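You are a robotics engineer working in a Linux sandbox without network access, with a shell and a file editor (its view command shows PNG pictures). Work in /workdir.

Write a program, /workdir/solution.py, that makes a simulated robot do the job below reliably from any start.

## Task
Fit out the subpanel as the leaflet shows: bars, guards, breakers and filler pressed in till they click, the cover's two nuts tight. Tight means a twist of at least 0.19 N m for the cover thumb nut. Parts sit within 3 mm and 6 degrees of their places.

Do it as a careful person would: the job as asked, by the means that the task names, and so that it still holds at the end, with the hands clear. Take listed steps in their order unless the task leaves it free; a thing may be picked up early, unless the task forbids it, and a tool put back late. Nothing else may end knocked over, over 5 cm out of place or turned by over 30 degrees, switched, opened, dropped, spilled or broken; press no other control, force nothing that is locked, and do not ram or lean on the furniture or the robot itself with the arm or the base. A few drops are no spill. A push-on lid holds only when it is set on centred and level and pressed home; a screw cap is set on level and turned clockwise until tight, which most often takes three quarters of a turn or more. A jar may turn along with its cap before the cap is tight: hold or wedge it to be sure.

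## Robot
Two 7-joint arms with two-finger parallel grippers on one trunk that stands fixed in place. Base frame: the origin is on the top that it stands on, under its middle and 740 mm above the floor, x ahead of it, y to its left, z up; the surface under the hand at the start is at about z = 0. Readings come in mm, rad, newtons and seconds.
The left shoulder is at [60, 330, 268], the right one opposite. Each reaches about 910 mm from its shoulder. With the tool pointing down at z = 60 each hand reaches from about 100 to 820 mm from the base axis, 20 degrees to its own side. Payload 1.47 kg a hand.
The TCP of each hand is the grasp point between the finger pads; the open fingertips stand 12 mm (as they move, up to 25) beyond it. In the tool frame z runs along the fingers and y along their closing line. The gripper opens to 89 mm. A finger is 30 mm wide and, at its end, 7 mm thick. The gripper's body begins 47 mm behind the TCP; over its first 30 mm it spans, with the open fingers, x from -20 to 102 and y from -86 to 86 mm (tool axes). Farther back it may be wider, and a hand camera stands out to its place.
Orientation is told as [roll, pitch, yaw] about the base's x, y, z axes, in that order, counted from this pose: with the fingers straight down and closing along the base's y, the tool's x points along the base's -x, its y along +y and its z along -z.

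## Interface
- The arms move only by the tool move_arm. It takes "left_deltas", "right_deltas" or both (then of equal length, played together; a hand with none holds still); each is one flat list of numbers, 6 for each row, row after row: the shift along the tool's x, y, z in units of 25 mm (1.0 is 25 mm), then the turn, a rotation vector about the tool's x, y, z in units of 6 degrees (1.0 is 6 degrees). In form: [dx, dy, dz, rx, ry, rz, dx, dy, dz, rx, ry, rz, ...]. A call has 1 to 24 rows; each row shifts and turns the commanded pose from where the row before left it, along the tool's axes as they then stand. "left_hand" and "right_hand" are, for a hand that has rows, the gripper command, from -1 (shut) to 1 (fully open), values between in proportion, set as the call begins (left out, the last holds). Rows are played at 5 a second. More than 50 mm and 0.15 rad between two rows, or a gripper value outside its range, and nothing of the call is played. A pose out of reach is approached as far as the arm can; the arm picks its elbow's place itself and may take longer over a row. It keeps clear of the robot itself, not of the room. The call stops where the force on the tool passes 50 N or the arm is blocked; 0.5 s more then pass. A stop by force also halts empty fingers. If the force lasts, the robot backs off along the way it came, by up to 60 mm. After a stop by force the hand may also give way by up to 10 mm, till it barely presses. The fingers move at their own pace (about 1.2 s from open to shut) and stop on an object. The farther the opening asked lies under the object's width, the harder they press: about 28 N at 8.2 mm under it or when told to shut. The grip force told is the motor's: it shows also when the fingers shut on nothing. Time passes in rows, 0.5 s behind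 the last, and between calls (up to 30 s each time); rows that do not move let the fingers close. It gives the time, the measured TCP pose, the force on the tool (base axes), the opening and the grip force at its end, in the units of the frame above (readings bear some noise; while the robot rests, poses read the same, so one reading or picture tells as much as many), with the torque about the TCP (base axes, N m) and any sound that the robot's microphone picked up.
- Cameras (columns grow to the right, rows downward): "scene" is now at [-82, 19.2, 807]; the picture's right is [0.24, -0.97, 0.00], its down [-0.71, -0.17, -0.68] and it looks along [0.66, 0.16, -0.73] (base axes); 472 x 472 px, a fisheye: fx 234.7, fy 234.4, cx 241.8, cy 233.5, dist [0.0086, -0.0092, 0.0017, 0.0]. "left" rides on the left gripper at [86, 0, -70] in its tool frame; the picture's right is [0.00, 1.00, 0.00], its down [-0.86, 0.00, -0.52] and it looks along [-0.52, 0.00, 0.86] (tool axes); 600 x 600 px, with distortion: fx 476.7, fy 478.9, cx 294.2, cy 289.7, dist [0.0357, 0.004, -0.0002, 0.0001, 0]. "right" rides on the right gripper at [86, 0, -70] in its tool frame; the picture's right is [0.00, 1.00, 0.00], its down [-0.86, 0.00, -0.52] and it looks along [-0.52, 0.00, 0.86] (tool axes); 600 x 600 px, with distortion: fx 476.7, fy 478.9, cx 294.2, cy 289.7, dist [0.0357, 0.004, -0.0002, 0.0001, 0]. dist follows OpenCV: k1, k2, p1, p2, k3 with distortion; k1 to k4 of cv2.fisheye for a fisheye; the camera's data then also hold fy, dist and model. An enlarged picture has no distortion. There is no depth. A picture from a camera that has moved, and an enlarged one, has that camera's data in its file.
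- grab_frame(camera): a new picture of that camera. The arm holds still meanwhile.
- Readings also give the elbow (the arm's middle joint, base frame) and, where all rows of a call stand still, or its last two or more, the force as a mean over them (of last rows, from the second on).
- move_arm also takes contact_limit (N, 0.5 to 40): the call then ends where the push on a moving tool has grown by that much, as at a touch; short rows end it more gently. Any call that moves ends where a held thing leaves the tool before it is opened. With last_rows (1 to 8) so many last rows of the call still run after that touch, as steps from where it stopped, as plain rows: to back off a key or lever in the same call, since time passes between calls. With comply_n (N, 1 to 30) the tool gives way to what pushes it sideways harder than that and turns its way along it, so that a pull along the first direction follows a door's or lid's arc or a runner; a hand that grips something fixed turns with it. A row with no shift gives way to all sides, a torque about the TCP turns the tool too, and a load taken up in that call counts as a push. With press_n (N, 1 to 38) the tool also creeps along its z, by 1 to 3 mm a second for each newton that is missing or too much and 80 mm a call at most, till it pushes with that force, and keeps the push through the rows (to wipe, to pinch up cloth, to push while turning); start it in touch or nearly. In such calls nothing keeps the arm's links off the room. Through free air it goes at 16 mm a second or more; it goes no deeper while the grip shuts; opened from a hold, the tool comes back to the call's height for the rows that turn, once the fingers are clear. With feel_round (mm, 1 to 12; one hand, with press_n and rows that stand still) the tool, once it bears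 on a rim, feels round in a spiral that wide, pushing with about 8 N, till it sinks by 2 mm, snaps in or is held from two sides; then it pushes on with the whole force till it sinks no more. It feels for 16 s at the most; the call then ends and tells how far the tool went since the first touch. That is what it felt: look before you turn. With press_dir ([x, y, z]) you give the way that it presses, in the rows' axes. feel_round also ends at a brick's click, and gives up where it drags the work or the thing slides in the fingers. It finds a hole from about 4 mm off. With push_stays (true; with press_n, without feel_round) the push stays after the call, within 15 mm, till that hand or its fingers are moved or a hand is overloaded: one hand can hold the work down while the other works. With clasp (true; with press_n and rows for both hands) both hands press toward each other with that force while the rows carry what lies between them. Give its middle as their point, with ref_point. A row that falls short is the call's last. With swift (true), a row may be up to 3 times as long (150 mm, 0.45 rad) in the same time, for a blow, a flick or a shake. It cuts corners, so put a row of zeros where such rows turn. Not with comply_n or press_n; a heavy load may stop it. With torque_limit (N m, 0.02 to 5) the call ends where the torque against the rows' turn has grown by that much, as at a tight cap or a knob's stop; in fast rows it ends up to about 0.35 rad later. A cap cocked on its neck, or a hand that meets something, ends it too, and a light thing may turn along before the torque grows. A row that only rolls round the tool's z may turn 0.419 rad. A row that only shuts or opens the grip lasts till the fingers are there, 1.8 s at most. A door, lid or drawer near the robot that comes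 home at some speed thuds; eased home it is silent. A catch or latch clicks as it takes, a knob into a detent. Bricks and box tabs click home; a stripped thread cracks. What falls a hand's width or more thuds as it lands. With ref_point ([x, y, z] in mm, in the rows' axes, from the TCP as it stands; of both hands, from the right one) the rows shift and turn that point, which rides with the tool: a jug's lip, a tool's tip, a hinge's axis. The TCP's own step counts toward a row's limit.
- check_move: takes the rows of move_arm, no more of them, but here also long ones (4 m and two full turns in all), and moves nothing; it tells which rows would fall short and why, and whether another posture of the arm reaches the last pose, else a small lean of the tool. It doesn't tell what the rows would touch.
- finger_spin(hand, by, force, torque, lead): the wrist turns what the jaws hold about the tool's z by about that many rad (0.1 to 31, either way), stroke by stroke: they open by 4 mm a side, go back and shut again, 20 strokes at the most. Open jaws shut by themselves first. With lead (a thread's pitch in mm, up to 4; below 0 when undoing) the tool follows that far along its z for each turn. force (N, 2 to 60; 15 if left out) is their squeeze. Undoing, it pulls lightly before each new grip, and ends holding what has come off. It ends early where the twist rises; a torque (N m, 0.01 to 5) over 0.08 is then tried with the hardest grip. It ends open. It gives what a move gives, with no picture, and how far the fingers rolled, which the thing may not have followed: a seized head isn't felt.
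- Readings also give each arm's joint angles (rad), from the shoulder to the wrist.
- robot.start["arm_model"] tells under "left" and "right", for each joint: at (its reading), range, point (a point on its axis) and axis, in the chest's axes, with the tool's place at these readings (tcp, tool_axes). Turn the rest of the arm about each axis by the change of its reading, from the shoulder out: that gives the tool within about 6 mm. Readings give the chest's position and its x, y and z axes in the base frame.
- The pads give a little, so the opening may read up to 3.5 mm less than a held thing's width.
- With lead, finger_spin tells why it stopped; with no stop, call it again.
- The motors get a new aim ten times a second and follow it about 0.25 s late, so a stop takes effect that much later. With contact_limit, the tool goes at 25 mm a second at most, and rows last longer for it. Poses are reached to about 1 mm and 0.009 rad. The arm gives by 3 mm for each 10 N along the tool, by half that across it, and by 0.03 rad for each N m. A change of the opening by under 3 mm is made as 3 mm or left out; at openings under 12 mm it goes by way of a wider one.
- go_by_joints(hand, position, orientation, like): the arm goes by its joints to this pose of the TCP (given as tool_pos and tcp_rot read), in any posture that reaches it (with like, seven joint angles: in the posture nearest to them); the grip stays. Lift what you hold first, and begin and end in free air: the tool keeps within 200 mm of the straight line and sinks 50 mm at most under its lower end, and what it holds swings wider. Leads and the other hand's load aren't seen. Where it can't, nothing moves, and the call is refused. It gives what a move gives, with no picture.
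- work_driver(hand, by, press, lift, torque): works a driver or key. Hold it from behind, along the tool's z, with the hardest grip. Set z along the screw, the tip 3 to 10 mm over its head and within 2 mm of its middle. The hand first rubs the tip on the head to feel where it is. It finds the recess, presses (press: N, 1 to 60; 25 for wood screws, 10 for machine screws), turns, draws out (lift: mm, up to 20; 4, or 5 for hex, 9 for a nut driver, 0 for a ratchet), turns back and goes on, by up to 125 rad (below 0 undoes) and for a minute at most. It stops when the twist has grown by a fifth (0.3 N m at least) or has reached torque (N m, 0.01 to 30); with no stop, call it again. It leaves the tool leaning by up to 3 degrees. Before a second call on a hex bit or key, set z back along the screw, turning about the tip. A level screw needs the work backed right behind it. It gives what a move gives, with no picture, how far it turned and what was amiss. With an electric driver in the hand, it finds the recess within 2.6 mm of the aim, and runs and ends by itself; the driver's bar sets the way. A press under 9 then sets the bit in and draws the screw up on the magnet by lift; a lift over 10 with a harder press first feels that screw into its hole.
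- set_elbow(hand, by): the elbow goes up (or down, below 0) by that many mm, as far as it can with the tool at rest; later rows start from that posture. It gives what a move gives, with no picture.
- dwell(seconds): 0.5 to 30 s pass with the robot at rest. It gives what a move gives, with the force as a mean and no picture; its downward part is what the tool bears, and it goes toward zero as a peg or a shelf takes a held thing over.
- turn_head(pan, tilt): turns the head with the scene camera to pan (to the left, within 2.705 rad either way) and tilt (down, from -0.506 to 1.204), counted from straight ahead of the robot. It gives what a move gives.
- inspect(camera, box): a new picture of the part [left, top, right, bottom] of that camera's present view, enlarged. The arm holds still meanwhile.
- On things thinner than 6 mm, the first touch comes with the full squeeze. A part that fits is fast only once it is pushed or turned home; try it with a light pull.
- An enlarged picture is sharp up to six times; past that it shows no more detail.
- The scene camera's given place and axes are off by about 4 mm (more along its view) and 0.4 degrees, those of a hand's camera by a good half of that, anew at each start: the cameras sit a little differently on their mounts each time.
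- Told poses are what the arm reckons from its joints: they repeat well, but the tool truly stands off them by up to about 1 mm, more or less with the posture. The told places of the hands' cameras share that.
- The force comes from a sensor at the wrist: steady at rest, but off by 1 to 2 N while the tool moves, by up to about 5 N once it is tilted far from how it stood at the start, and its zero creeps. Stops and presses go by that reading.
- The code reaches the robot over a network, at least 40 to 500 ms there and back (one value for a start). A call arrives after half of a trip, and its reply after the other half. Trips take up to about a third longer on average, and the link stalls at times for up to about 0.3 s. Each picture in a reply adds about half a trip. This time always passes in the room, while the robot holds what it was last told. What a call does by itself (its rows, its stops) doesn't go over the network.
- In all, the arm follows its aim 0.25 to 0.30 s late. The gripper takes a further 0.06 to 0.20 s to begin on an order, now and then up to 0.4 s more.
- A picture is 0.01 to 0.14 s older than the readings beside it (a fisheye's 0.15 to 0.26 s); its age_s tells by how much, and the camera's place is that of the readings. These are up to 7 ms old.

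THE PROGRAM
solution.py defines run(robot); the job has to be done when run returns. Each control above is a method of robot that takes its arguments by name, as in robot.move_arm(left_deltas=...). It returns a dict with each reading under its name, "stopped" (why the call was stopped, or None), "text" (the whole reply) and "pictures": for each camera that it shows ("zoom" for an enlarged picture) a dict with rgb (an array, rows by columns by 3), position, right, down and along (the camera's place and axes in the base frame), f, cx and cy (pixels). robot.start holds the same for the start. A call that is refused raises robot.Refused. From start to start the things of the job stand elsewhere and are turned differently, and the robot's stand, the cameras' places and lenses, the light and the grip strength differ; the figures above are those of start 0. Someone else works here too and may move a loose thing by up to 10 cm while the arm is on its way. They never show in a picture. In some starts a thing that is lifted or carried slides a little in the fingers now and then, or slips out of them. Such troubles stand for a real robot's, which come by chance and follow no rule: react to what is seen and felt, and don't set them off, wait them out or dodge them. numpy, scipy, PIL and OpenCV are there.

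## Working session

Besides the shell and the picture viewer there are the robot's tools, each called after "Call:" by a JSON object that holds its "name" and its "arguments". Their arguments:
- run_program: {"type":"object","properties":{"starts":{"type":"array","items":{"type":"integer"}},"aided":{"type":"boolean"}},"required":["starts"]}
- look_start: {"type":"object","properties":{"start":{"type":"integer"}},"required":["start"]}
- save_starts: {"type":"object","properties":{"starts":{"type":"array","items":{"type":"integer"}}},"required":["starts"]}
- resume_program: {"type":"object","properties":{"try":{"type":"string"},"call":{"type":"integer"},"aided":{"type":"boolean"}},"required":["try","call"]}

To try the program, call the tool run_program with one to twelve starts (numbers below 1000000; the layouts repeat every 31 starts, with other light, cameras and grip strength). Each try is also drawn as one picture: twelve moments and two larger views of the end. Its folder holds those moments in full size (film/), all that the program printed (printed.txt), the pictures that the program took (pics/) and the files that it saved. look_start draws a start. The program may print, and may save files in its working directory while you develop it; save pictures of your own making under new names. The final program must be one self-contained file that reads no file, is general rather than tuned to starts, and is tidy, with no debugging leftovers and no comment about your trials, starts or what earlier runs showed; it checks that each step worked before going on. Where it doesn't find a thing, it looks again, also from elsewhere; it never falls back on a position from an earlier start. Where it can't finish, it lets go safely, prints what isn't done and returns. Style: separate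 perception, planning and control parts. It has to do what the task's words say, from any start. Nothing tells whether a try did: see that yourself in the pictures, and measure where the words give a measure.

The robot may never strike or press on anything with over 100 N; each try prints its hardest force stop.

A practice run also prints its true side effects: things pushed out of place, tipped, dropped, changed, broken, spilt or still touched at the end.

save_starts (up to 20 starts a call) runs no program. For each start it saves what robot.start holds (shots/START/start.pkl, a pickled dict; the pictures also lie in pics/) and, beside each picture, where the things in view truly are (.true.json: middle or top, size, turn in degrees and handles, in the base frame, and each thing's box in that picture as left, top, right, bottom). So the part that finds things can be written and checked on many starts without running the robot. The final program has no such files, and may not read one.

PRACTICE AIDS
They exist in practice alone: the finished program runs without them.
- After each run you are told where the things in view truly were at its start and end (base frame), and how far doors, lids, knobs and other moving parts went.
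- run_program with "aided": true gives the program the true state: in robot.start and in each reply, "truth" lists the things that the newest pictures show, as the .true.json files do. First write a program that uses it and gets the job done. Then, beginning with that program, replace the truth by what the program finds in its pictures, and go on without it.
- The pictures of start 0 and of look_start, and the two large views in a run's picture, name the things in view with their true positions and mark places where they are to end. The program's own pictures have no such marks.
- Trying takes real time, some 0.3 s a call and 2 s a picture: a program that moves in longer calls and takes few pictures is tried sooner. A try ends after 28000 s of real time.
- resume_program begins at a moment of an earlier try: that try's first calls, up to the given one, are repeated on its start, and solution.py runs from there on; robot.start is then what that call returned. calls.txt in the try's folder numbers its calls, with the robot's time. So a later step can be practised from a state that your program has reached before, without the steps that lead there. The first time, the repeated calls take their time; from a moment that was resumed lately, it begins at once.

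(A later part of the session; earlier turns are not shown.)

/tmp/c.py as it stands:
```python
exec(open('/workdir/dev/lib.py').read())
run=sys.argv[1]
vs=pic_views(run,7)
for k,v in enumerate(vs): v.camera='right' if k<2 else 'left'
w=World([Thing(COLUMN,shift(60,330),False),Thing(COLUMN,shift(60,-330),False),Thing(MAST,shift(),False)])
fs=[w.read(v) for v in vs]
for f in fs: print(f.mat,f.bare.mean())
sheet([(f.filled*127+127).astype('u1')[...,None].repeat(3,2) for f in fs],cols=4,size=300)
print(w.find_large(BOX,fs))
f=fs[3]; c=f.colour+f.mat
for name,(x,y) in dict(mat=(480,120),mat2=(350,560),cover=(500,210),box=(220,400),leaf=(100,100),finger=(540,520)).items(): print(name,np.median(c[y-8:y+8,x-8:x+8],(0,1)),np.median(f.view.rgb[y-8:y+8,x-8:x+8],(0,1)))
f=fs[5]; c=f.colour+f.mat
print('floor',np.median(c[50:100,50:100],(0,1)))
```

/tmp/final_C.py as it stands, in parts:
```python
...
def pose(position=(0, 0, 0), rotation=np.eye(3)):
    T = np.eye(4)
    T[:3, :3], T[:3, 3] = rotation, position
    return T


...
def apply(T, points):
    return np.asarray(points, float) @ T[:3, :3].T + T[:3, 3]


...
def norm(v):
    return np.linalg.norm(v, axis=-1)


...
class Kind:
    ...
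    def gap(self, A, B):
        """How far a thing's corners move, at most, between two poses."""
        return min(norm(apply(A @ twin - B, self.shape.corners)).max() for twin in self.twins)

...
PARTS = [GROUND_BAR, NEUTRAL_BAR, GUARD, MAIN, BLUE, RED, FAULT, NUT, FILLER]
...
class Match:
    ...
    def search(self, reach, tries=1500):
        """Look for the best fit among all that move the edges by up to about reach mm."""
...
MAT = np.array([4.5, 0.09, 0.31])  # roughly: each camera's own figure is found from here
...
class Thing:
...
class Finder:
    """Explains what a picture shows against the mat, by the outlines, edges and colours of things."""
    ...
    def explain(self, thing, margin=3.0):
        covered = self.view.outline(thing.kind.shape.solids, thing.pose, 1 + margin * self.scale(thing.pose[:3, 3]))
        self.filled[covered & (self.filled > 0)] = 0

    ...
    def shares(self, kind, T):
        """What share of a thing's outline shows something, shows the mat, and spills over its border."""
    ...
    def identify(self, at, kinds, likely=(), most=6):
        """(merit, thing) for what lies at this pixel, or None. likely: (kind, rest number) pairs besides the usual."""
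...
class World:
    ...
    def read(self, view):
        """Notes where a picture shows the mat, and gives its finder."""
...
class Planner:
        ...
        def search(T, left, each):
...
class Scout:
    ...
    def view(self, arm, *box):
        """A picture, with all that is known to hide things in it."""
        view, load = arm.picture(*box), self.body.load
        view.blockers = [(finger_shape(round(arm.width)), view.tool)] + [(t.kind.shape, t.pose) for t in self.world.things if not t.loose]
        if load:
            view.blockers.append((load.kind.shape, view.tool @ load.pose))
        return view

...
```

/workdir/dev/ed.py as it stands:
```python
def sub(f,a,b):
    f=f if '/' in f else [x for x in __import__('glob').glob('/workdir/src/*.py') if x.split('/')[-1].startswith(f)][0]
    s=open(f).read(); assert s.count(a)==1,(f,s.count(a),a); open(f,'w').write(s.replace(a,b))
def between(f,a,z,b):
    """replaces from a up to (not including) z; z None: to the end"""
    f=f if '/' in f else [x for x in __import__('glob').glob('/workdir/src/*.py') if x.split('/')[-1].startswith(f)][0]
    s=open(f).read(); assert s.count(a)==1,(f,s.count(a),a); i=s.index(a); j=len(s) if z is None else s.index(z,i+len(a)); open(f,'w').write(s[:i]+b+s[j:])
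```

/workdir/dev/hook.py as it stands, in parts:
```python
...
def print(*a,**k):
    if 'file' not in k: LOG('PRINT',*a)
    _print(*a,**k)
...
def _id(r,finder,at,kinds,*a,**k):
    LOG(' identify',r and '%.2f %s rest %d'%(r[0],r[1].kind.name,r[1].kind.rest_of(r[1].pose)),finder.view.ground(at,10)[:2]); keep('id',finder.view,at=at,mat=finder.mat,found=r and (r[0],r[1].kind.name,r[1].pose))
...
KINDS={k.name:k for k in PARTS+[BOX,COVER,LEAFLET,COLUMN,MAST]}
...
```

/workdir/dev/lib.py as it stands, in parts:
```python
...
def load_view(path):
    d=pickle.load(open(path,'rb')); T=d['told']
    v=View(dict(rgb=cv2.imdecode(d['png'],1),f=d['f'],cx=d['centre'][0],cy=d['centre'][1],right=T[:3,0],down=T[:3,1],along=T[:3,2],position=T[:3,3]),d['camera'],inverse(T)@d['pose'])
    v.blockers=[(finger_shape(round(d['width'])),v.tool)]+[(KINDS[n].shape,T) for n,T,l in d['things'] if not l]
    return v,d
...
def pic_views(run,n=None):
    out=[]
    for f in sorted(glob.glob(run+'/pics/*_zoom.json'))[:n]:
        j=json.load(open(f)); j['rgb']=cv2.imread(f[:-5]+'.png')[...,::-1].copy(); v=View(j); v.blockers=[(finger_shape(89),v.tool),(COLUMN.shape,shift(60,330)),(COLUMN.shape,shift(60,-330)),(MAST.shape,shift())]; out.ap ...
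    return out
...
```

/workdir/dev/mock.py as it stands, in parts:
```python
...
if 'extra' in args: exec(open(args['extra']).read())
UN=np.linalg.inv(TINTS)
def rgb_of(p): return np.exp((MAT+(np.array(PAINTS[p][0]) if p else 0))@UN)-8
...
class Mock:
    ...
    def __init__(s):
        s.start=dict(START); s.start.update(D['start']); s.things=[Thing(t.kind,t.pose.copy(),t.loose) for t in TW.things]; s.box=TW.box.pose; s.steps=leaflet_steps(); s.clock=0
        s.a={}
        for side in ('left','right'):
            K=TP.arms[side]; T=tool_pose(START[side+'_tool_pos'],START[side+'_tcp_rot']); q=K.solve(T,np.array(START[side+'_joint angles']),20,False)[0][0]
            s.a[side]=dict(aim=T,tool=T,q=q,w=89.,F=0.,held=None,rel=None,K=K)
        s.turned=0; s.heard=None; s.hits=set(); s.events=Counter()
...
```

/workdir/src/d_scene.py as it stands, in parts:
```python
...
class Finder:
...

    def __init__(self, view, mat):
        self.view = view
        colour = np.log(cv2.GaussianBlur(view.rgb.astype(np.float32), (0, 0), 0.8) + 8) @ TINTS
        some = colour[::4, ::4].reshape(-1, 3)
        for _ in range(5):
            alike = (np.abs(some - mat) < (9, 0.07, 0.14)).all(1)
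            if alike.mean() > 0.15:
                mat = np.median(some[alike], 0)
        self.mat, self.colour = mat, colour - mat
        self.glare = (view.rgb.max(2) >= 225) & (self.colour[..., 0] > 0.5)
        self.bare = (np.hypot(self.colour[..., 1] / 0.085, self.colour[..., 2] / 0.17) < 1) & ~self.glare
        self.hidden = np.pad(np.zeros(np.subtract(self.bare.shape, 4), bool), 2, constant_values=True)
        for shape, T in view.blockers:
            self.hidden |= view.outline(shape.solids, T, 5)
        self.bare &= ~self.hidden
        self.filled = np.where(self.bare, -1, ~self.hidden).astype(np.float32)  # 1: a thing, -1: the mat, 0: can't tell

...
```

```bash
cd /workdir; ls shots | tr '\n' ' '; cat src/a_geometry.py | sed -n 95,184p; cat > /tmp/d.py <<'E'
import cv2,glob,numpy as np,re
np.set_printoptions(precision=2,suppress=True,linewidth=200)
TINTS = np.array([[1 / 3, 1 / 3, 1 / 3], [-0.85, 1, -0.15], [0, 1, -1]], np.float32).T
rows={}
for f in glob.glob('/workdir/shots/*/pics/000_left.png')+glob.glob('/workdir/shots/*/pics/000_right.png')+glob.glob('/workdir/runs/042*/pics/000_left.png')+glob.glob('/workdir/runs/042*/pics/000_right.png'):
    n=int(re.search(r'(?:shots/|_start)(\d+)',f).group(1)); im=cv2.imread(f)[...,::-1].astype('f4')
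    p=np.vstack([im[470:540,20:60].reshape(-1,3),im[470:540,540:580].reshape(-1,3)])
    g=cv2.cvtColor(im,cv2.COLOR_RGB2GRAY); noise=np.median(np.abs(g-cv2.GaussianBlur(g,(0,0),1.5))[470:540,20:60])
    rows[n,f.split('_')[-1][:-4]]=np.r_[np.median(np.log(p+8)@TINTS,0),noise,np.median(g)]
A=np.array(list(rows.values())); K=list(rows); print(len(A),A.mean(0),A.std(0))
for j in range(5):
    o=np.argsort(A[:,j]); print(j,'low',[(K[i],round(float(A[i,j]),2)) for i in o[:4]],'high',[(K[i],round(float(A[i,j]),2)) for i in o[-4:]])
E
python3 /tmp/d.py; python3 -c "
import cv2,numpy as np
cv2.imwrite('/tmp/sw.png',np.hstack([cv2.resize(cv2.imread('/workdir/runs/042_start113/pics/000_%s.png'%s),(400,400)) for s in ('left','right','scene')]))"
```

```text
0 1 10 11 12 127 13 14 15 16 17 18 19 2 20 21 22 23 24 25 26 27 28 29 3 30 4 45 46 47 48 49 5 50 51 56 6 63 66 7 71 72 8 9 96 

def extrude(axis, span, outline):
    """Corners of a prism along x (0) or y (1); the outline is in the other of them and z."""
    return np.array([(a, b, z) if axis == 0 else (b, a, z) for a in span for b, z in outline], float)


def lathe(x, y, outline, sides=16):
    """Corners of an upright round body; the outline is in radius and height."""
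    angles = np.arange(sides) * 2 * math.pi / sides
    return np.array([(x + r * math.cos(a), y + r * math.sin(a), z) for r, z in outline for a in angles])


def surface(solids, spacing):
    """Points spread over these solids' faces, their corners among them."""
    points = list(solids)
    for a, b, c in np.vstack([solid[ConvexHull(solid).simplices] for solid in solids]):
        count = math.ceil(1.5 * max(norm(b - a), norm(c - a), norm(c - b)) / spacing)
        weights = np.mgrid[:count + 1, :count + 1].reshape(2, -1).T / count
        points.append(a + weights[weights.sum(1) <= 1] @ [b - a, c - a])
    points = np.vstack(points)
    return points[np.unique(np.floor(points / spacing), axis=0, return_index=True)[1]]


class Shape:
    """A union of convex solids, with its edges cut into short pieces for matching."""

    def __init__(self, solids, piece=8.0, marks=()):
        self.solids = [np.asarray(s, float) for s in solids]
        faces = [self._faces(s) for s in self.solids]
        most = max(map(len, faces))
        self.faces = np.array([np.vstack([f, np.repeat(f[:1], most - len(f), 0)]) for f in faces])
        self.corners = np.vstack(self.solids)
        self.low, self.high = self.corners.min(0), self.corners.max(0)
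        edges = [e for s, f in zip(self.solids, faces) for e in self._edges(s, f)]
        edges += [(np.array(a, float), np.array(b, float), n, n) for a, b, n in marks]
        pieces = []
        for number, (a, b, n1, n2) in enumerate(edges):
            count = math.ceil(norm(b - a) / piece)
            for k in range(count):
                pieces.append((a + (b - a) * (k + 0.5) / count, (b - a) / (2 * count), n1, n2, [number] * 3))
        pieces = np.array(pieces)
        middle, _, n1, n2, _ = pieces.transpose(1, 0, 2)
        seam = (self.holds(middle + 0.2 * (n1 - n2)) | self.holds(middle + 0.2 * (n2 - n1))) & ~self.holds(middle + 0.2 * (n1 + n2))
        self.middle, self.half, self.normal1, self.normal2, self.edge = pieces[~seam | (norm(n1 - n2) < 1e-6)].transpose(1, 0, 2)
        bend = (self.normal1 * self.normal2).sum(1)
        self.smooth = (bend > math.cos(25 * DEG)) & (bend < 0.9999)

    @staticmethod
    def _faces(corners):
        equations = ConvexHull(corners).equations
        return equations[np.unique(equations.round(4), axis=0, return_index=True)[1]]

    @staticmethod
    def _edges(corners, faces):
        on = np.abs(corners @ faces[:, :3].T + faces[:, 3]) < 1e-3
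        for i, j in zip(*np.nonzero(np.triu(on.T.astype(int) @ on, 1) >= 2)):
            ends = corners[on[:, i] & on[:, j]]
            along = ends @ np.cross(faces[i, :3], faces[j, :3])
            a, b = ends[along.argmin()], ends[along.argmax()]
            if norm(b - a) > 1.7:
                yield a, b, faces[i, :3], faces[j, :3]

    def holds(self, points, grow=0.0):
        """Which points lie in the shape."""
        return self.depth(points) > -grow

    def depth(self, points):
        """About how deep each point lies in the shape; below 0, how far outside."""
        return -np.min([(points @ faces[:, :3].T + faces[:, 3]).max(-1) for faces in self.faces], 0)

    def hides(self, eye, points, grow=-0.15):
        """Which points lie in or behind the shape, seen from the eye (both in its frame)."""
        hidden = np.zeros(len(points), bool)
        for faces in self.faces:
            depth = faces[:, :3] @ eye + faces[:, 3] - grow
            slope = (points - eye) @ faces[:, :3].T
            cross = -depth / np.where(np.abs(slope) < 1e-9, 1e-9, slope)
            enter = np.where(slope <= -1e-9, cross, 0).max(1)
            leave = np.where(slope > -1e-9, cross, 1).min(1)
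            hidden |= np.maximum(enter, 0) < np.minimum(leave, 1)
        return hidden

    def visible(self, eye):
        """Indices of the edge pieces that are seen from the eye."""
        sight = unit(eye - self.middle)
        front1, front2 = (sight * self.normal1).sum(1) > 0, (sight * self.normal2).sum(1) > 0
        index = np.nonzero(np.where(self.smooth, front1 ^ front2, front1 | front2))[0]
        return index[~self.hides(eye, self.middle[index])]

114 [ 3.45 -0.08  0.16  0.85 90.21] [ 0.14  0.03  0.06  0.34 12.26]
0 low [((15, 'left'), 3.1), ((7, 'left'), 3.15), ((22, 'right'), 3.17), ((56, 'left'), 3.18)] high [((23, 'right'), 3.75), ((114, 'left'), 3.77), ((16, 'right'), 3.81), ((94, 'right'), 3.83)]
1 low [((23, 'right'), -0.15), ((111, 'left'), -0.14), ((108, 'left'), -0.14), ((71, 'left'), -0.13)] high [((56, 'left'), -0.01), ((27, 'left'), -0.01), ((114, 'left'), -0.0), ((113, 'left'), -0.0)]
2 low [((10, 'right'), 0.04), ((9, 'right'), 0.05), ((28, 'left'), 0.07), ((103, 'right'), 0.07)] high [((14, 'left'), 0.22), ((1, 'left'), 0.23), ((56, 'left'), 0.25), ((113, 'left'), 0.62)]
3 low [((19, 'left'), 0.37), ((111, 'right'), 0.38), ((29, 'left'), 0.41), ((20, 'left'), 0.43)] high [((21, 'left'), 1.5), ((118, 'left'), 1.5), ((28, 'left'), 1.6), ((18, 'right'), 1.61)]
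4 low [((22, 'right'), 65.62), ((7, 'left'), 67.29), ((14, 'right'), 70.61), ((8, 'right'), 70.63)] high [((113, 'right'), 113.74), ((94, 'right'), 117.38), ((23, 'right'), 122.98), ((113, 'left'), 127.74)]
```

View /tmp/sw.png

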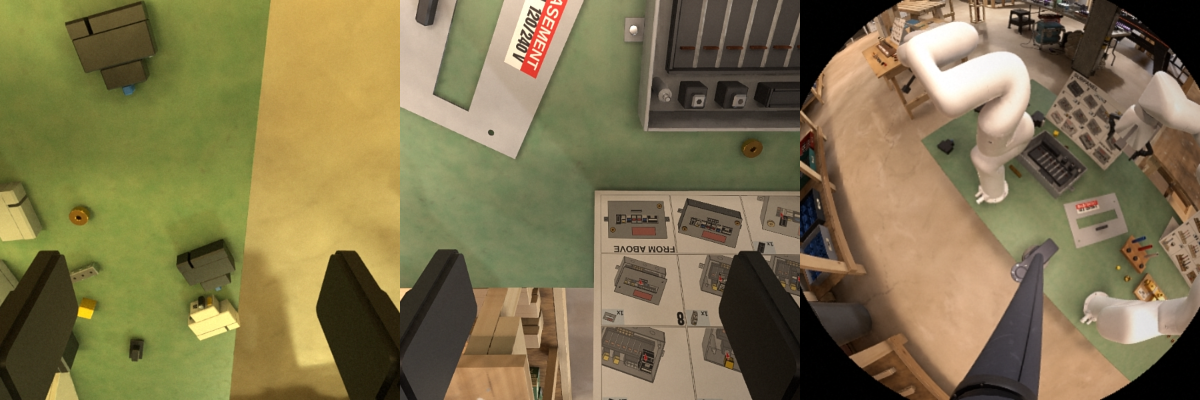

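```bash
cd /workdir; cat src/c_matching.py; grep -n "mats\|Finder(\|MAT\b" src/*.py | cut -c1-170
```

```text
# =============================================================================
# Perception, part 1: pictures, and matching shapes to their edges
# =============================================================================


def fill(image, points, value=1):
    """Paints the convex hull of these points."""
    cv2.fillConvexPoly(image, cv2.convexHull(np.rint(np.clip(points, -3e4, 3e4) * 8).astype(np.int32)), value, shift=3)


def widen(image, by):
    """Spreads the highest values of an image by so many pixels; below 0, the lowest."""
    size = 2 * round(abs(by)) + 1
    disc = cv2.getStructuringElement(cv2.MORPH_ELLIPSE, (size, size))
    return (cv2.dilate if by > 0 else cv2.erode)(image.astype(np.uint8) if image.dtype == bool else image, disc)


class View:
    """An undistorted picture of a hand's camera; mount is the camera's true pose, counted from the told one."""

    def __init__(self, picture, camera="", mount=np.eye(4), blockers=()):
        self.camera, self.rgb, self.f = camera, np.asarray(picture["rgb"]), picture["f"]
        self.centre = np.array([picture["cx"], picture["cy"]])
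        self.size = len(self.rgb[0]), len(self.rgb)
        axes = np.array([picture["right"], picture["down"], picture["along"]]).T
        self.told = pose(picture["position"], Rotation.from_matrix(axes).as_matrix())
        self.pose, self.tool = self.told @ mount, self.told @ inverse(CAMERA)
        self.blockers = list(blockers)  # (shape, pose) of known things that may hide others
        self.tone = cv2.GaussianBlur(np.sqrt(self.rgb.astype(np.float32) / 255), (0, 0), 0.7)

    def pixels(self, points):
        """Pixels of points in the camera's frame."""
        return points[..., :2] / np.maximum(points[..., 2:], 1.0) * self.f + self.centre

    def project(self, points):
        return self.pixels(apply(inverse(self.pose), points))

    def ground(self, pixels, height=0.0):
        """Where the rays of these pixels meet a level plane."""
        rays = (np.asarray(pixels, float) - self.centre) / self.f
        rays = np.concatenate([rays, np.ones_like(rays[..., :1])], -1) @ self.pose[:3, :3].T
        return self.pose[:3, 3] + rays * (height - self.pose[2, 3]) / np.minimum(rays[..., 2:], -0.02)

    def inside(self, pixels, margin=2):
        return ((pixels > margin) & (pixels < np.subtract(self.size, 1 + margin))).all(-1)

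    def blocked(self, points, own=None):
        """Which points lie behind the known things; own: the (shape, pose) that they belong to."""
        hidden = np.zeros(len(points), bool)
        for shape, T in self.blockers:
            if not (own and shape is own[0] and norm(T[:3, 3] - own[1][:3, 3]) < (15 if shape.high[0] < 100 else 100)):
                back = inverse(T)
                hidden |= shape.hides(apply(back, self.pose[:3, 3]), apply(back, points), 0.3)
        return hidden

    def outline(self, solids, T, grow=0):
        """The pixels that these solids cover, and so many more all round."""
        mask = np.zeros(self.size[::-1], np.uint8)
        for solid in solids:
            corners = apply(inverse(self.pose) @ T, solid)
            ahead, behind = corners[corners[:, 2] >= 20], corners[corners[:, 2] < 20]
            cuts = behind + (ahead[:, None] - behind) * (20 - behind[:, 2:]) / (ahead[:, None, 2:] - behind[:, 2:])
            if len(ahead):
                fill(mask, self.pixels(np.vstack([ahead, cuts.reshape(-1, 3)])))
        return widen(mask, grow) > 0

    def sample(self, pixels, image=None):
        image = self.tone if image is None else image
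        rows = pixels.reshape(len(pixels), -1, 2).astype(np.float32)
        values = cv2.remap(image, rows, None, cv2.INTER_LINEAR, borderMode=cv2.BORDER_REPLICATE)
        return values.reshape(pixels.shape[:-1] + image.shape[2:])


class Edges:
    """The picture's edges that run beside the visible edge pieces of a shape."""

    def __init__(self, view, shape, T, reach):
        """T is the shape's pose in the camera's frame; reach is how far to look, in mm."""
        index = shape.visible(inverse(T)[:3, 3])
        middle, half = apply(T, shape.middle[index]), shape.half[index] @ T[:3, :3].T
        at = view.pixels(middle)
        run = view.pixels(middle + 0.8 * half) - at
        keep = view.inside(at, 4) & (middle[:, 2] > 30) & (norm(run) > 1.0)
        keep[keep] = ~view.blocked(apply(view.pose, middle[keep]), (shape, view.pose @ T))
        self.view, self.index, self.points = view, index[keep], shape.middle[index[keep]]
        self.at, self.across = at[keep], unit(run[keep])[:, ::-1] * (1, -1)
        self.pixel = middle[keep, 2] / view.f  # mm for each pixel
        self.weight = np.minimum(1, norm(run[keep]) * self.pixel / 2.5)
        self.offset, self.strength = np.zeros((2, len(self.at), 1))
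        if len(self.at):
            self._find_peaks(run[keep], reach)

    def _find_peaks(self, run, reach):
        count = int(np.clip(2 * reach / np.median(self.pixel), 8, 160))
        steps = np.arange(-count - 2, count + 3) / 2
        along = np.linspace(-1, 1, 7)[:, None] * run[:, None, None]
        profile = self.view.sample(self.at[:, None, None] + steps[:, None, None] * self.across[:, None, None] + along)
        profile = profile.mean(2)
        slope = norm(profile[:, 2:] - profile[:, :-2])
        before, here, after = slope[:, :-2], slope[:, 1:-1], slope[:, 2:]
        peak = (here > before) & (here >= after)
        offset = steps[2:-2] + 0.25 * (after - before) / np.maximum(2 * here - before - after, 1e-6)
        strength = np.where(peak, here ** 2 / (here ** 2 + 0.015 ** 2), 0) * (0.75 + 0.25 * here / (here + 0.05))
        best = np.argsort(-strength, axis=1)[:, :4 + count // 8]
        self.offset = np.take_along_axis(np.where(peak, offset, 0), best, 1) * self.pixel[:, None]
        self.strength = np.take_along_axis(strength, best, 1)

    def moved(self, T):
        """How far each piece moves across itself, in mm, if the shape has this pose instead."""
        return ((self.view.pixels(apply(T, self.points)) - self.at) * self.across).sum(1) * self.pixel

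    def likeness(self, moved, blur):
        """For pieces moved by so much: how well they lie on each of the edges found."""
        width = np.hypot(blur, 0.55 * self.pixel).reshape((-1,) + (1,) * moved.ndim)
        spread = (len(self.at),) + (1,) * (moved.ndim - 1) + (self.offset.shape[1],)
        gap = (moved[..., None] - self.offset.reshape(spread)) / width
        return self.strength.reshape(spread) * np.exp(-0.5 * gap ** 2)


class Match:
    """Finds the numbers x for which shapes lie best on the edges of pictures.

    Each term is (view, shape, place); place(x) is the shape's pose in that view's camera.
    """

    def __init__(self, terms, spread, start=None):
        self.terms, self.spread = terms, np.asarray(spread, float)
        self.x = np.zeros(len(spread)) if start is None else np.array(start, float)
        self.support = self.seen = 0.0
        self.doubt = self.spread.copy()

    def _measure(self, reach):
        self.edges = [Edges(view, shape, place(self.x), reach) for view, shape, place in self.terms]
        steps = np.diag(self.spread * 1e-3)
        self.slopes = [np.stack([e.moved(place(self.x + step)) * 1e3 for step in steps], 1)
                       for e, (_, _, place) in zip(self.edges, self.terms)]
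        return sum(len(e.at) for e in self.edges) >= 4

    def search(self, reach, tries=1500):
        """Look for the best fit among all that move the edges by up to about reach mm."""
        if not self._measure(reach):
            return self
        rng = np.random.default_rng(0)
        slopes = np.vstack(self.slopes)
        values, axes = np.linalg.eigh(slopes.T @ slopes / len(slopes))
        scale = np.sqrt(np.maximum(values, 1e-9))
        grid = np.linspace(-reach, reach, 161)
        rows = np.arange(len(slopes))[:, None]
        best, width = np.zeros((1, len(self.x))), reach / 2.5
        while width > 0.15:
            table = np.vstack([e.weight[:, None] * e.likeness(np.tile(grid, (len(e.at), 1)), 0.15 + width / 4).max(2)
                               for e in self.edges])
            table[:, (0, -1)] = 0
            jitter = rng.standard_normal((tries, len(self.x))) * np.minimum(1, width / scale)
            trials = np.vstack([best, best[np.arange(tries) % len(best)] + jitter @ axes.T])
            cells = np.clip(np.rint((slopes @ trials.T / reach + 1) * 80), 0, 160).astype(int)
            score = table[rows, cells].mean(0) - 0.002 * ((trials + self.x / self.spread) ** 2).sum(1)
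            best, width = trials[np.argsort(-score)[:40]], width * 0.6
        self.x = self.x + best[0] * self.spread
        return self

    def refine(self, blurs=(0.5, 0.3, 0.15)):
        """Settle on the nearest edges; support then tells what share of the pieces lie on one."""
        for blur in blurs:
            if not self._measure(4 * blur + 1):
                self.support = self.seen = 0.0
                return self
            step = np.zeros(len(self.x))
            for _ in range(6):
                normal, pull = np.eye(len(step)), -self.x / self.spread
                for e, slopes in zip(self.edges, self.slopes):
                    like = e.likeness(slopes @ step, blur)
                    like *= (e.weight / (like.sum(1) + 0.1) / (0.3 ** 2 + e.pixel ** 2))[:, None]
                    normal += slopes.T @ (slopes * like.sum(1)[:, None])
                    pull = pull + slopes.T @ (like * e.offset).sum(1)
                step = np.linalg.solve(normal, pull)
            self.x = self.x + step * self.spread
        self.doubt = np.sqrt(np.diag(np.linalg.inv(normal))) * self.spread
        self.fits = [e.likeness(slopes @ step, 0.3).max(1, initial=0) for e, slopes in zip(self.edges, self.slopes)]
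        self.seen = sum(e.weight.sum() for e in self.edges)
        self.support = sum(e.weight @ fit for e, fit in zip(self.edges, self.fits)) / self.seen
        return self

src/d_scene.py:22:MAT = np.array([4.5, 0.09, 0.31])  # roughly: each camera's own figure is found from here
src/d_scene.py:240:        self.things, self.box, self.mats = list(columns), None, {}
src/d_scene.py:250:        finder = Finder(view, self.mats.get(view.camera, MAT))
src/d_scene.py:251:        self.mats[view.camera] = finder.mat
src/d_scene.py:369:        finder = Finder(view, self.mats[view.camera])
src/d_tumbled.py:68:    def __init__(self, views, mats, things, kind, point, reach):
src/d_tumbled.py:72:        self.finders = [Finder(view, mats[view.camera]) for view in views]
src/h_scout.py:141:            merit, T = Rummage(views, self.world.mats, others, kind, point, reach).best([doubted.pose] if doubted else [])
src/h_scout.py:209:            thing.kind = Finder(view, self.world.mats[arm.side]).best_sort(kind, seen, 6)
```

Call:
{"name": "save_starts", "arguments": {"starts": [1000,1001,1002,1003,1004,1005,1006,1007,1008,1009,1010,1011,1012,1013,1014,1015,1016,1017,1018,1019]}}

```text
shots/1000: start.pkl, pics/000_scene.true.json, pics/000_right.true.json, pics/000_left.true.json
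shots/1001: start.pkl, pics/000_scene.true.json, pics/000_right.true.json, pics/000_left.true.json
shots/1002: start.pkl, pics/000_scene.true.json, pics/000_right.true.json, pics/000_left.true.json
shots/1003: start.pkl, pics/000_scene.true.json, pics/000_right.true.json, pics/000_left.true.json
shots/1004: start.pkl, pics/000_scene.true.json, pics/000_right.true.json, pics/000_left.true.json
shots/1005: start.pkl, pics/000_scene.true.json, pics/000_right.true.json, pics/000_left.true.json
shots/1006: start.pkl, pics/000_scene.true.json, pics/000_right.true.json, pics/000_left.true.json
shots/1007: start.pkl, pics/000_scene.true.json, pics/000_right.true.json, pics/000_left.true.json
shots/1008: start.pkl, pics/000_scene.true.json, pics/000_right.true.json, pics/000_left.true.json
shots/1009: start.pkl, pics/000_scene.true.json, pics/000_right.true.json, pics/000_left.true.json
shots/1010: start.pkl, pics/000_scene.true.json, pics/000_right.true.json, pics/000_left.true.json
shots/1011: start.pkl, pics/000_scene.true.json, pics/000_right.true.json, pics/000_left.true.json
shots/1012: start.pkl, pics/000_scene.true.json, pics/000_right.true.json, pics/000_left.true.json
shots/1013: start.pkl, pics/000_scene.true.json, pics/000_right.true.json, pics/000_left.true.json
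shots/1014: start.pkl, pics/000_scene.true.json, pics/000_right.true.json, pics/000_left.true.json
shots/1015: start.pkl, pics/000_scene.true.json, pics/000_right.true.json, pics/000_left.true.json
shots/1016: start.pkl, pics/000_scene.true.json, pics/000_right.true.json, pics/000_left.true.json
shots/1017: start.pkl, pics/000_scene.true.json, pics/000_right.true.json, pics/000_left.true.json
shots/1018: start.pkl, pics/000_scene.true.json, pics/000_right.true.json, pics/000_left.true.json
shots/1019: start.pkl, pics/000_scene.true.json, pics/000_right.true.json, pics/000_left.true.json
```

Call:
{"name": "save_starts", "arguments": {"starts": [1020,1021,1022,1023,1024,1025,1026,1027,1028,1029,1030,1031,1032,1033,1034,1035,1036,1037,1038,1039]}}

```text
shots/1020: start.pkl, pics/000_scene.true.json, pics/000_right.true.json, pics/000_left.true.json
shots/1021: start.pkl, pics/000_scene.true.json, pics/000_right.true.json, pics/000_left.true.json
shots/1022: start.pkl, pics/000_scene.true.json, pics/000_right.true.json, pics/000_left.true.json
shots/1023: start.pkl, pics/000_scene.true.json, pics/000_right.true.json, pics/000_left.true.json
shots/1024: start.pkl, pics/000_scene.true.json, pics/000_right.true.json, pics/000_left.true.json
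shots/1025: start.pkl, pics/000_scene.true.json, pics/000_right.true.json, pics/000_left.true.json
shots/1026: start.pkl, pics/000_scene.true.json, pics/000_right.true.json, pics/000_left.true.json
shots/1027: start.pkl, pics/000_scene.true.json, pics/000_right.true.json, pics/000_left.true.json
shots/1028: start.pkl, pics/000_scene.true.json, pics/000_right.true.json, pics/000_left.true.json
shots/1029: start.pkl, pics/000_scene.true.json, pics/000_right.true.json, pics/000_left.true.json
shots/1030: start.pkl, pics/000_scene.true.json, pics/000_right.true.json, pics/000_left.true.json
shots/1031: start.pkl, pics/000_scene.true.json, pics/000_right.true.json, pics/000_left.true.json
shots/1032: start.pkl, pics/000_scene.true.json, pics/000_right.true.json, pics/000_left.true.json
shots/1033: start.pkl, pics/000_scene.true.json, pics/000_right.true.json, pics/000_left.true.json
shots/1034: start.pkl, pics/000_scene.true.json, pics/000_right.true.json, pics/000_left.true.json
shots/1035: start.pkl, pics/000_scene.true.json, pics/000_right.true.json, pics/000_left.true.json
shots/1036: start.pkl, pics/000_scene.true.json, pics/000_right.true.json, pics/000_left.true.json
shots/1037: start.pkl, pics/000_scene.true.json, pics/000_right.true.json, pics/000_left.true.json
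shots/1038: start.pkl, pics/000_scene.true.json, pics/000_right.true.json, pics/000_left.true.json
shots/1039: start.pkl, pics/000_scene.true.json, pics/000_right.true.json, pics/000_left.true.json
```

Call:
{"name": "save_starts", "arguments": {"starts": [1040,1041,1042,1043,1044,1045,1046,1047,1048,1049,1050,1051,1052,1053,1054,1055,1056,1057,1058,1059]}}

```text
shots/1040: start.pkl, pics/000_scene.true.json, pics/000_right.true.json, pics/000_left.true.json
shots/1041: start.pkl, pics/000_scene.true.json, pics/000_right.true.json, pics/000_left.true.json
shots/1042: start.pkl, pics/000_scene.true.json, pics/000_right.true.json, pics/000_left.true.json
shots/1043: start.pkl, pics/000_scene.true.json, pics/000_right.true.json, pics/000_left.true.json
shots/1044: start.pkl, pics/000_scene.true.json, pics/000_right.true.json, pics/000_left.true.json
shots/1045: start.pkl, pics/000_scene.true.json, pics/000_right.true.json, pics/000_left.true.json
shots/1046: start.pkl, pics/000_scene.true.json, pics/000_right.true.json, pics/000_left.true.json
shots/1047: start.pkl, pics/000_scene.true.json, pics/000_right.true.json, pics/000_left.true.json
shots/1048: start.pkl, pics/000_scene.true.json, pics/000_right.true.json, pics/000_left.true.json
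shots/1049: start.pkl, pics/000_scene.true.json, pics/000_right.true.json, pics/000_left.true.json
shots/1050: start.pkl, pics/000_scene.true.json, pics/000_right.true.json, pics/000_left.true.json
shots/1051: start.pkl, pics/000_scene.true.json, pics/000_right.true.json, pics/000_left.true.json
shots/1052: start.pkl, pics/000_scene.true.json, pics/000_right.true.json, pics/000_left.true.json
shots/1053: start.pkl, pics/000_scene.true.json, pics/000_right.true.json, pics/000_left.true.json
shots/1054: start.pkl, pics/000_scene.true.json, pics/000_right.true.json, pics/000_left.true.json
shots/1055: start.pkl, pics/000_scene.true.json, pics/000_right.true.json, pics/000_left.true.json
shots/1056: start.pkl, pics/000_scene.true.json, pics/000_right.true.json, pics/000_left.true.json
shots/1057: start.pkl, pics/000_scene.true.json, pics/000_right.true.json, pics/000_left.true.json
shots/1058: start.pkl, pics/000_scene.true.json, pics/000_right.true.json, pics/000_left.true.json
shots/1059: start.pkl, pics/000_scene.true.json, pics/000_right.true.json, pics/000_left.true.json
```

```bash
cd /workdir; python3 /tmp/d.py
```

```text
234 [ 3.44 -0.08  0.16  0.84 89.13] [ 0.15  0.03  0.05  0.31 11.92]
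0 low [((1016, 'left'), 3.07), ((1027, 'left'), 3.08), ((1047, 'left'), 3.09), ((15, 'left'), 3.1)] high [((1022, 'right'), 3.76), ((114, 'left'), 3.77), ((16, 'right'), 3.81), ((94, 'right'), 3.83)]
1 low [((1006, 'left'), -0.16), ((1028, 'left'), -0.15), ((23, 'right'), -0.15), ((111, 'left'), -0.14)] high [((56, 'left'), -0.01), ((27, 'left'), -0.01), ((114, 'left'), -0.0), ((113, 'left'), -0.0)]
2 low [((10, 'right'), 0.04), ((9, 'right'), 0.05), ((1059, 'right'), 0.06), ((1059, 'left'), 0.07)] high [((1, 'left'), 0.23), ((1057, 'right'), 0.23), ((56, 'left'), 0.25), ((113, 'left'), 0.62)]
3 low [((1011, 'right'), 0.35), ((19, 'left'), 0.37), ((111, 'right'), 0.38), ((1042, 'left'), 0.39)] high [((21, 'left'), 1.5), ((118, 'left'), 1.5), ((28, 'left'), 1.6), ((18, 'right'), 1.61)]
4 low [((1047, 'left'), 64.14), ((22, 'right'), 65.62), ((7, 'left'), 67.29), ((1014, 'right'), 67.52)] high [((1015, 'right'), 115.47), ((94, 'right'), 117.38), ((23, 'right'), 122.98), ((113, 'left'), 127.74)]
```

```bash
cd /workdir; export OMP_NUM_THREADS=1 OPENBLAS_NUM_THREADS=1; grep -n "def _id" dev/hook.py | cut -c1-50; sed -n '/^def _id/,+1p' dev/hook.py | cut -c150-700; cat > /tmp/e.py <<'E'
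exec(open('/workdir/dev/lib.py').read())
def cast(rgb,g): return np.clip(rgb*np.array(g)+0.5,0,255).astype('u1')
files=sorted(glob.glob('/workdir/runs/042*/k*_id.pkl'))[::3]
print(len(files))
for g in eval(sys.argv[1]):
  diffs=[];bad=0
  for f in files:
    v,d=load_view(f)
    if not d['found'] or d['found'][0]<0.3: continue
    v.rgb=cast(v.rgb,g); v.tone=cv2.GaussianBlur(np.sqrt(v.rgb.astype(np.float32)/255),(0,0),0.7)
    m=np.exp(d['mat']@np.linalg.inv(TINTS))-8; m=np.log(m*g+8)@TINTS
    F=Finder(v,m)
    for n,T,l in d['things']:
        if norm(apply(T,KINDS[n].middle)-apply(d['found'][2],KINDS[d['found'][1]].middle))>10: F.explain(Thing(KINDS[n],T),3)
    r=F.identify(d['at'],PARTS)
    ok=r and r[1].kind.name==d['found'][1] and r[1].kind.gap(r[1].pose,d['found'][2])<3
    if not ok: bad+=1; print(' ',f[-30:],d['found'][1],'%.2f'%d['found'][0],r and (r[1].kind.name,round(r[0],2)))
    else: diffs.append((r[0]-d['found'][0],d['found'][1]))
  print(g,'n',len(diffs),'bad',bad,'mean %.3f'%np.mean([a for a,_ in diffs]),[(round(a,2),n) for a,n in sorted(diffs)[:5]],flush=True)
E
(python3 /tmp/e.py "[(1.05,1.08,0.66)]" > /tmp/e1.txt 2>&1 &) ; python3 /tmp/e.py "[(0.8,0.95,1.4)]"; sleep 5; cat /tmp/e1.txt
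```

```text
77:def _id(r,finder,at,kinds,*a,**k):

at=at,mat=finder.mat,found=r and (r[0],r[1].kind.name,r[1].pose))
93
  runs/042_start114/k0061_id.pkl blue breaker 0.46 ('filler', np.float64(-0.49))
(0.8, 0.95, 1.4) n 54 bad 1 mean -0.007 [(np.float64(-0.16), 'guard'), (np.float64(-0.07), 'guard'), (np.float64(-0.06), 'ground fault breaker'), (np.float64(-0.05), 'ground bar'), (np.float64(-0.05), 'blue breaker')]
93
(1.05, 1.08, 0.66) n 55 bad 0 mean -0.004 [(np.float64(-0.07), 'red breaker'), (np.float64(-0.06), 'ground fault breaker'), (np.float64(-0.06), 'blue breaker'), (np.float64(-0.05), 'main breaker'), (np.float64(-0.05), 'blue breaker')]
```

```bash
cd /workdir; export OMP_NUM_THREADS=1 OPENBLAS_NUM_THREADS=1; cp -r src src_bak11; python3 - <<'E'
exec(open('dev/ed.py').read())
sub('d_sc','MAT = np.array([4.5, 0.09, 0.31])  # roughly: each camera\'s own figure is found from here\n','')
sub('d_sc','''    def __init__(self, view, mat):
        self.view = view
''','''    def __init__(self, view, mat):
        """mat: about what tints the mat has for this camera, if that is known."""
        self.view = view
''')
sub('d_sc','''        some = colour[::4, ::4].reshape(-1, 3)
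''','''        some = colour[::4, ::4].reshape(-1, 3)
        if mat is None:  # whatever the camera's colour cast, the mat is the greenest large thing
            mat = np.median(some[some[:, 1] >= np.percentile(some[:, 1], 75)], 0)
''')
sub('d_sc','self.mats.get(view.camera, MAT)','self.mats.get(view.camera)')
E
sed -i 's/^UN=np.linalg.inv(TINTS)/UN=np.linalg.inv(TINTS); MAT=np.array([4.5,0.09,0.31])/' dev/mock.py
cat > /tmp/f.py <<'E'
exec(open('/workdir/dev/lib.py').read())
OLD=np.array([4.5,0.09,0.31]); shares=[]
for run in sorted(glob.glob('/workdir/runs/0[234]*_start*')):
    if not os.path.exists(run+'/pics/006_zoom.json') and not os.path.exists(run+'/pics/005_zoom.json') and not os.path.exists(run+'/pics/007_zoom.json'): continue
    vs=pic_views(run,4)
    if len(vs)<4 or abs(vs[0].pose[2,3]-540)>5: continue
    for k in range(4):
        a,b=Finder(vs[k],None),Finder(vs[k],OLD); shares.append((round(a.bare.mean(),2),k))
        if np.abs(a.mat-b.mat)[1:].max()>0.006: print(run[-14:],k,a.mat,b.mat,'%.2f %.2f'%(a.bare.mean(),b.bare.mean()))
print(len(shares),sorted(shares)[:12]); print([min(s for s,k in shares if k==j) for j in range(4)])
E
python3 /tmp/f.py; python3 /tmp/c.py runs/042_start113 | head -8
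```

```text
ns/035_start61 0 [ 4.68 -0.01  0.36] [4.5  0.09 0.31] 0.42 0.08
ns/035_start61 1 [ 4.64 -0.01  0.36] [4.5  0.09 0.31] 0.56 0.11
ns/036_start68 1 [ 4.47 -0.    0.37] [4.5  0.09 0.31] 0.32 0.08
s/042_start113 2 [4.78 0.14 0.74] [4.5  0.09 0.31] 0.51 0.00
s/042_start113 3 [4.73 0.14 0.74] [4.5  0.09 0.31] 0.40 0.00
152 [(np.float64(0.32), 1), (np.float64(0.32), 1), (np.float64(0.32), 1), (np.float64(0.32), 1), (np.float64(0.32), 1), (np.float64(0.32), 1), (np.float64(0.32), 1), (np.float64(0.38), 3), (np.float64(0.38), 3), (np.float64(0.39), 3), (np.float64(0.39), 3), (np.float64(0.39), 3)]
[np.float64(0.4), np.float64(0.32), np.float64(0.43), np.float64(0.38)]
[4.7  0.09 0.34] 0.6018111111111111
[4.72 0.09 0.34] 0.5012194444444444
[4.78 0.14 0.74] 0.5119694444444445
[4.73 0.14 0.74] 0.4004861111111111
[4.41 0.16 0.72] 0.4988972222222222
[4.57 0.15 0.71] 0.4713277777777778
[4.62 0.15 0.72] 0.255325
<__main__.Thing object at 0x7ff026312520>
```

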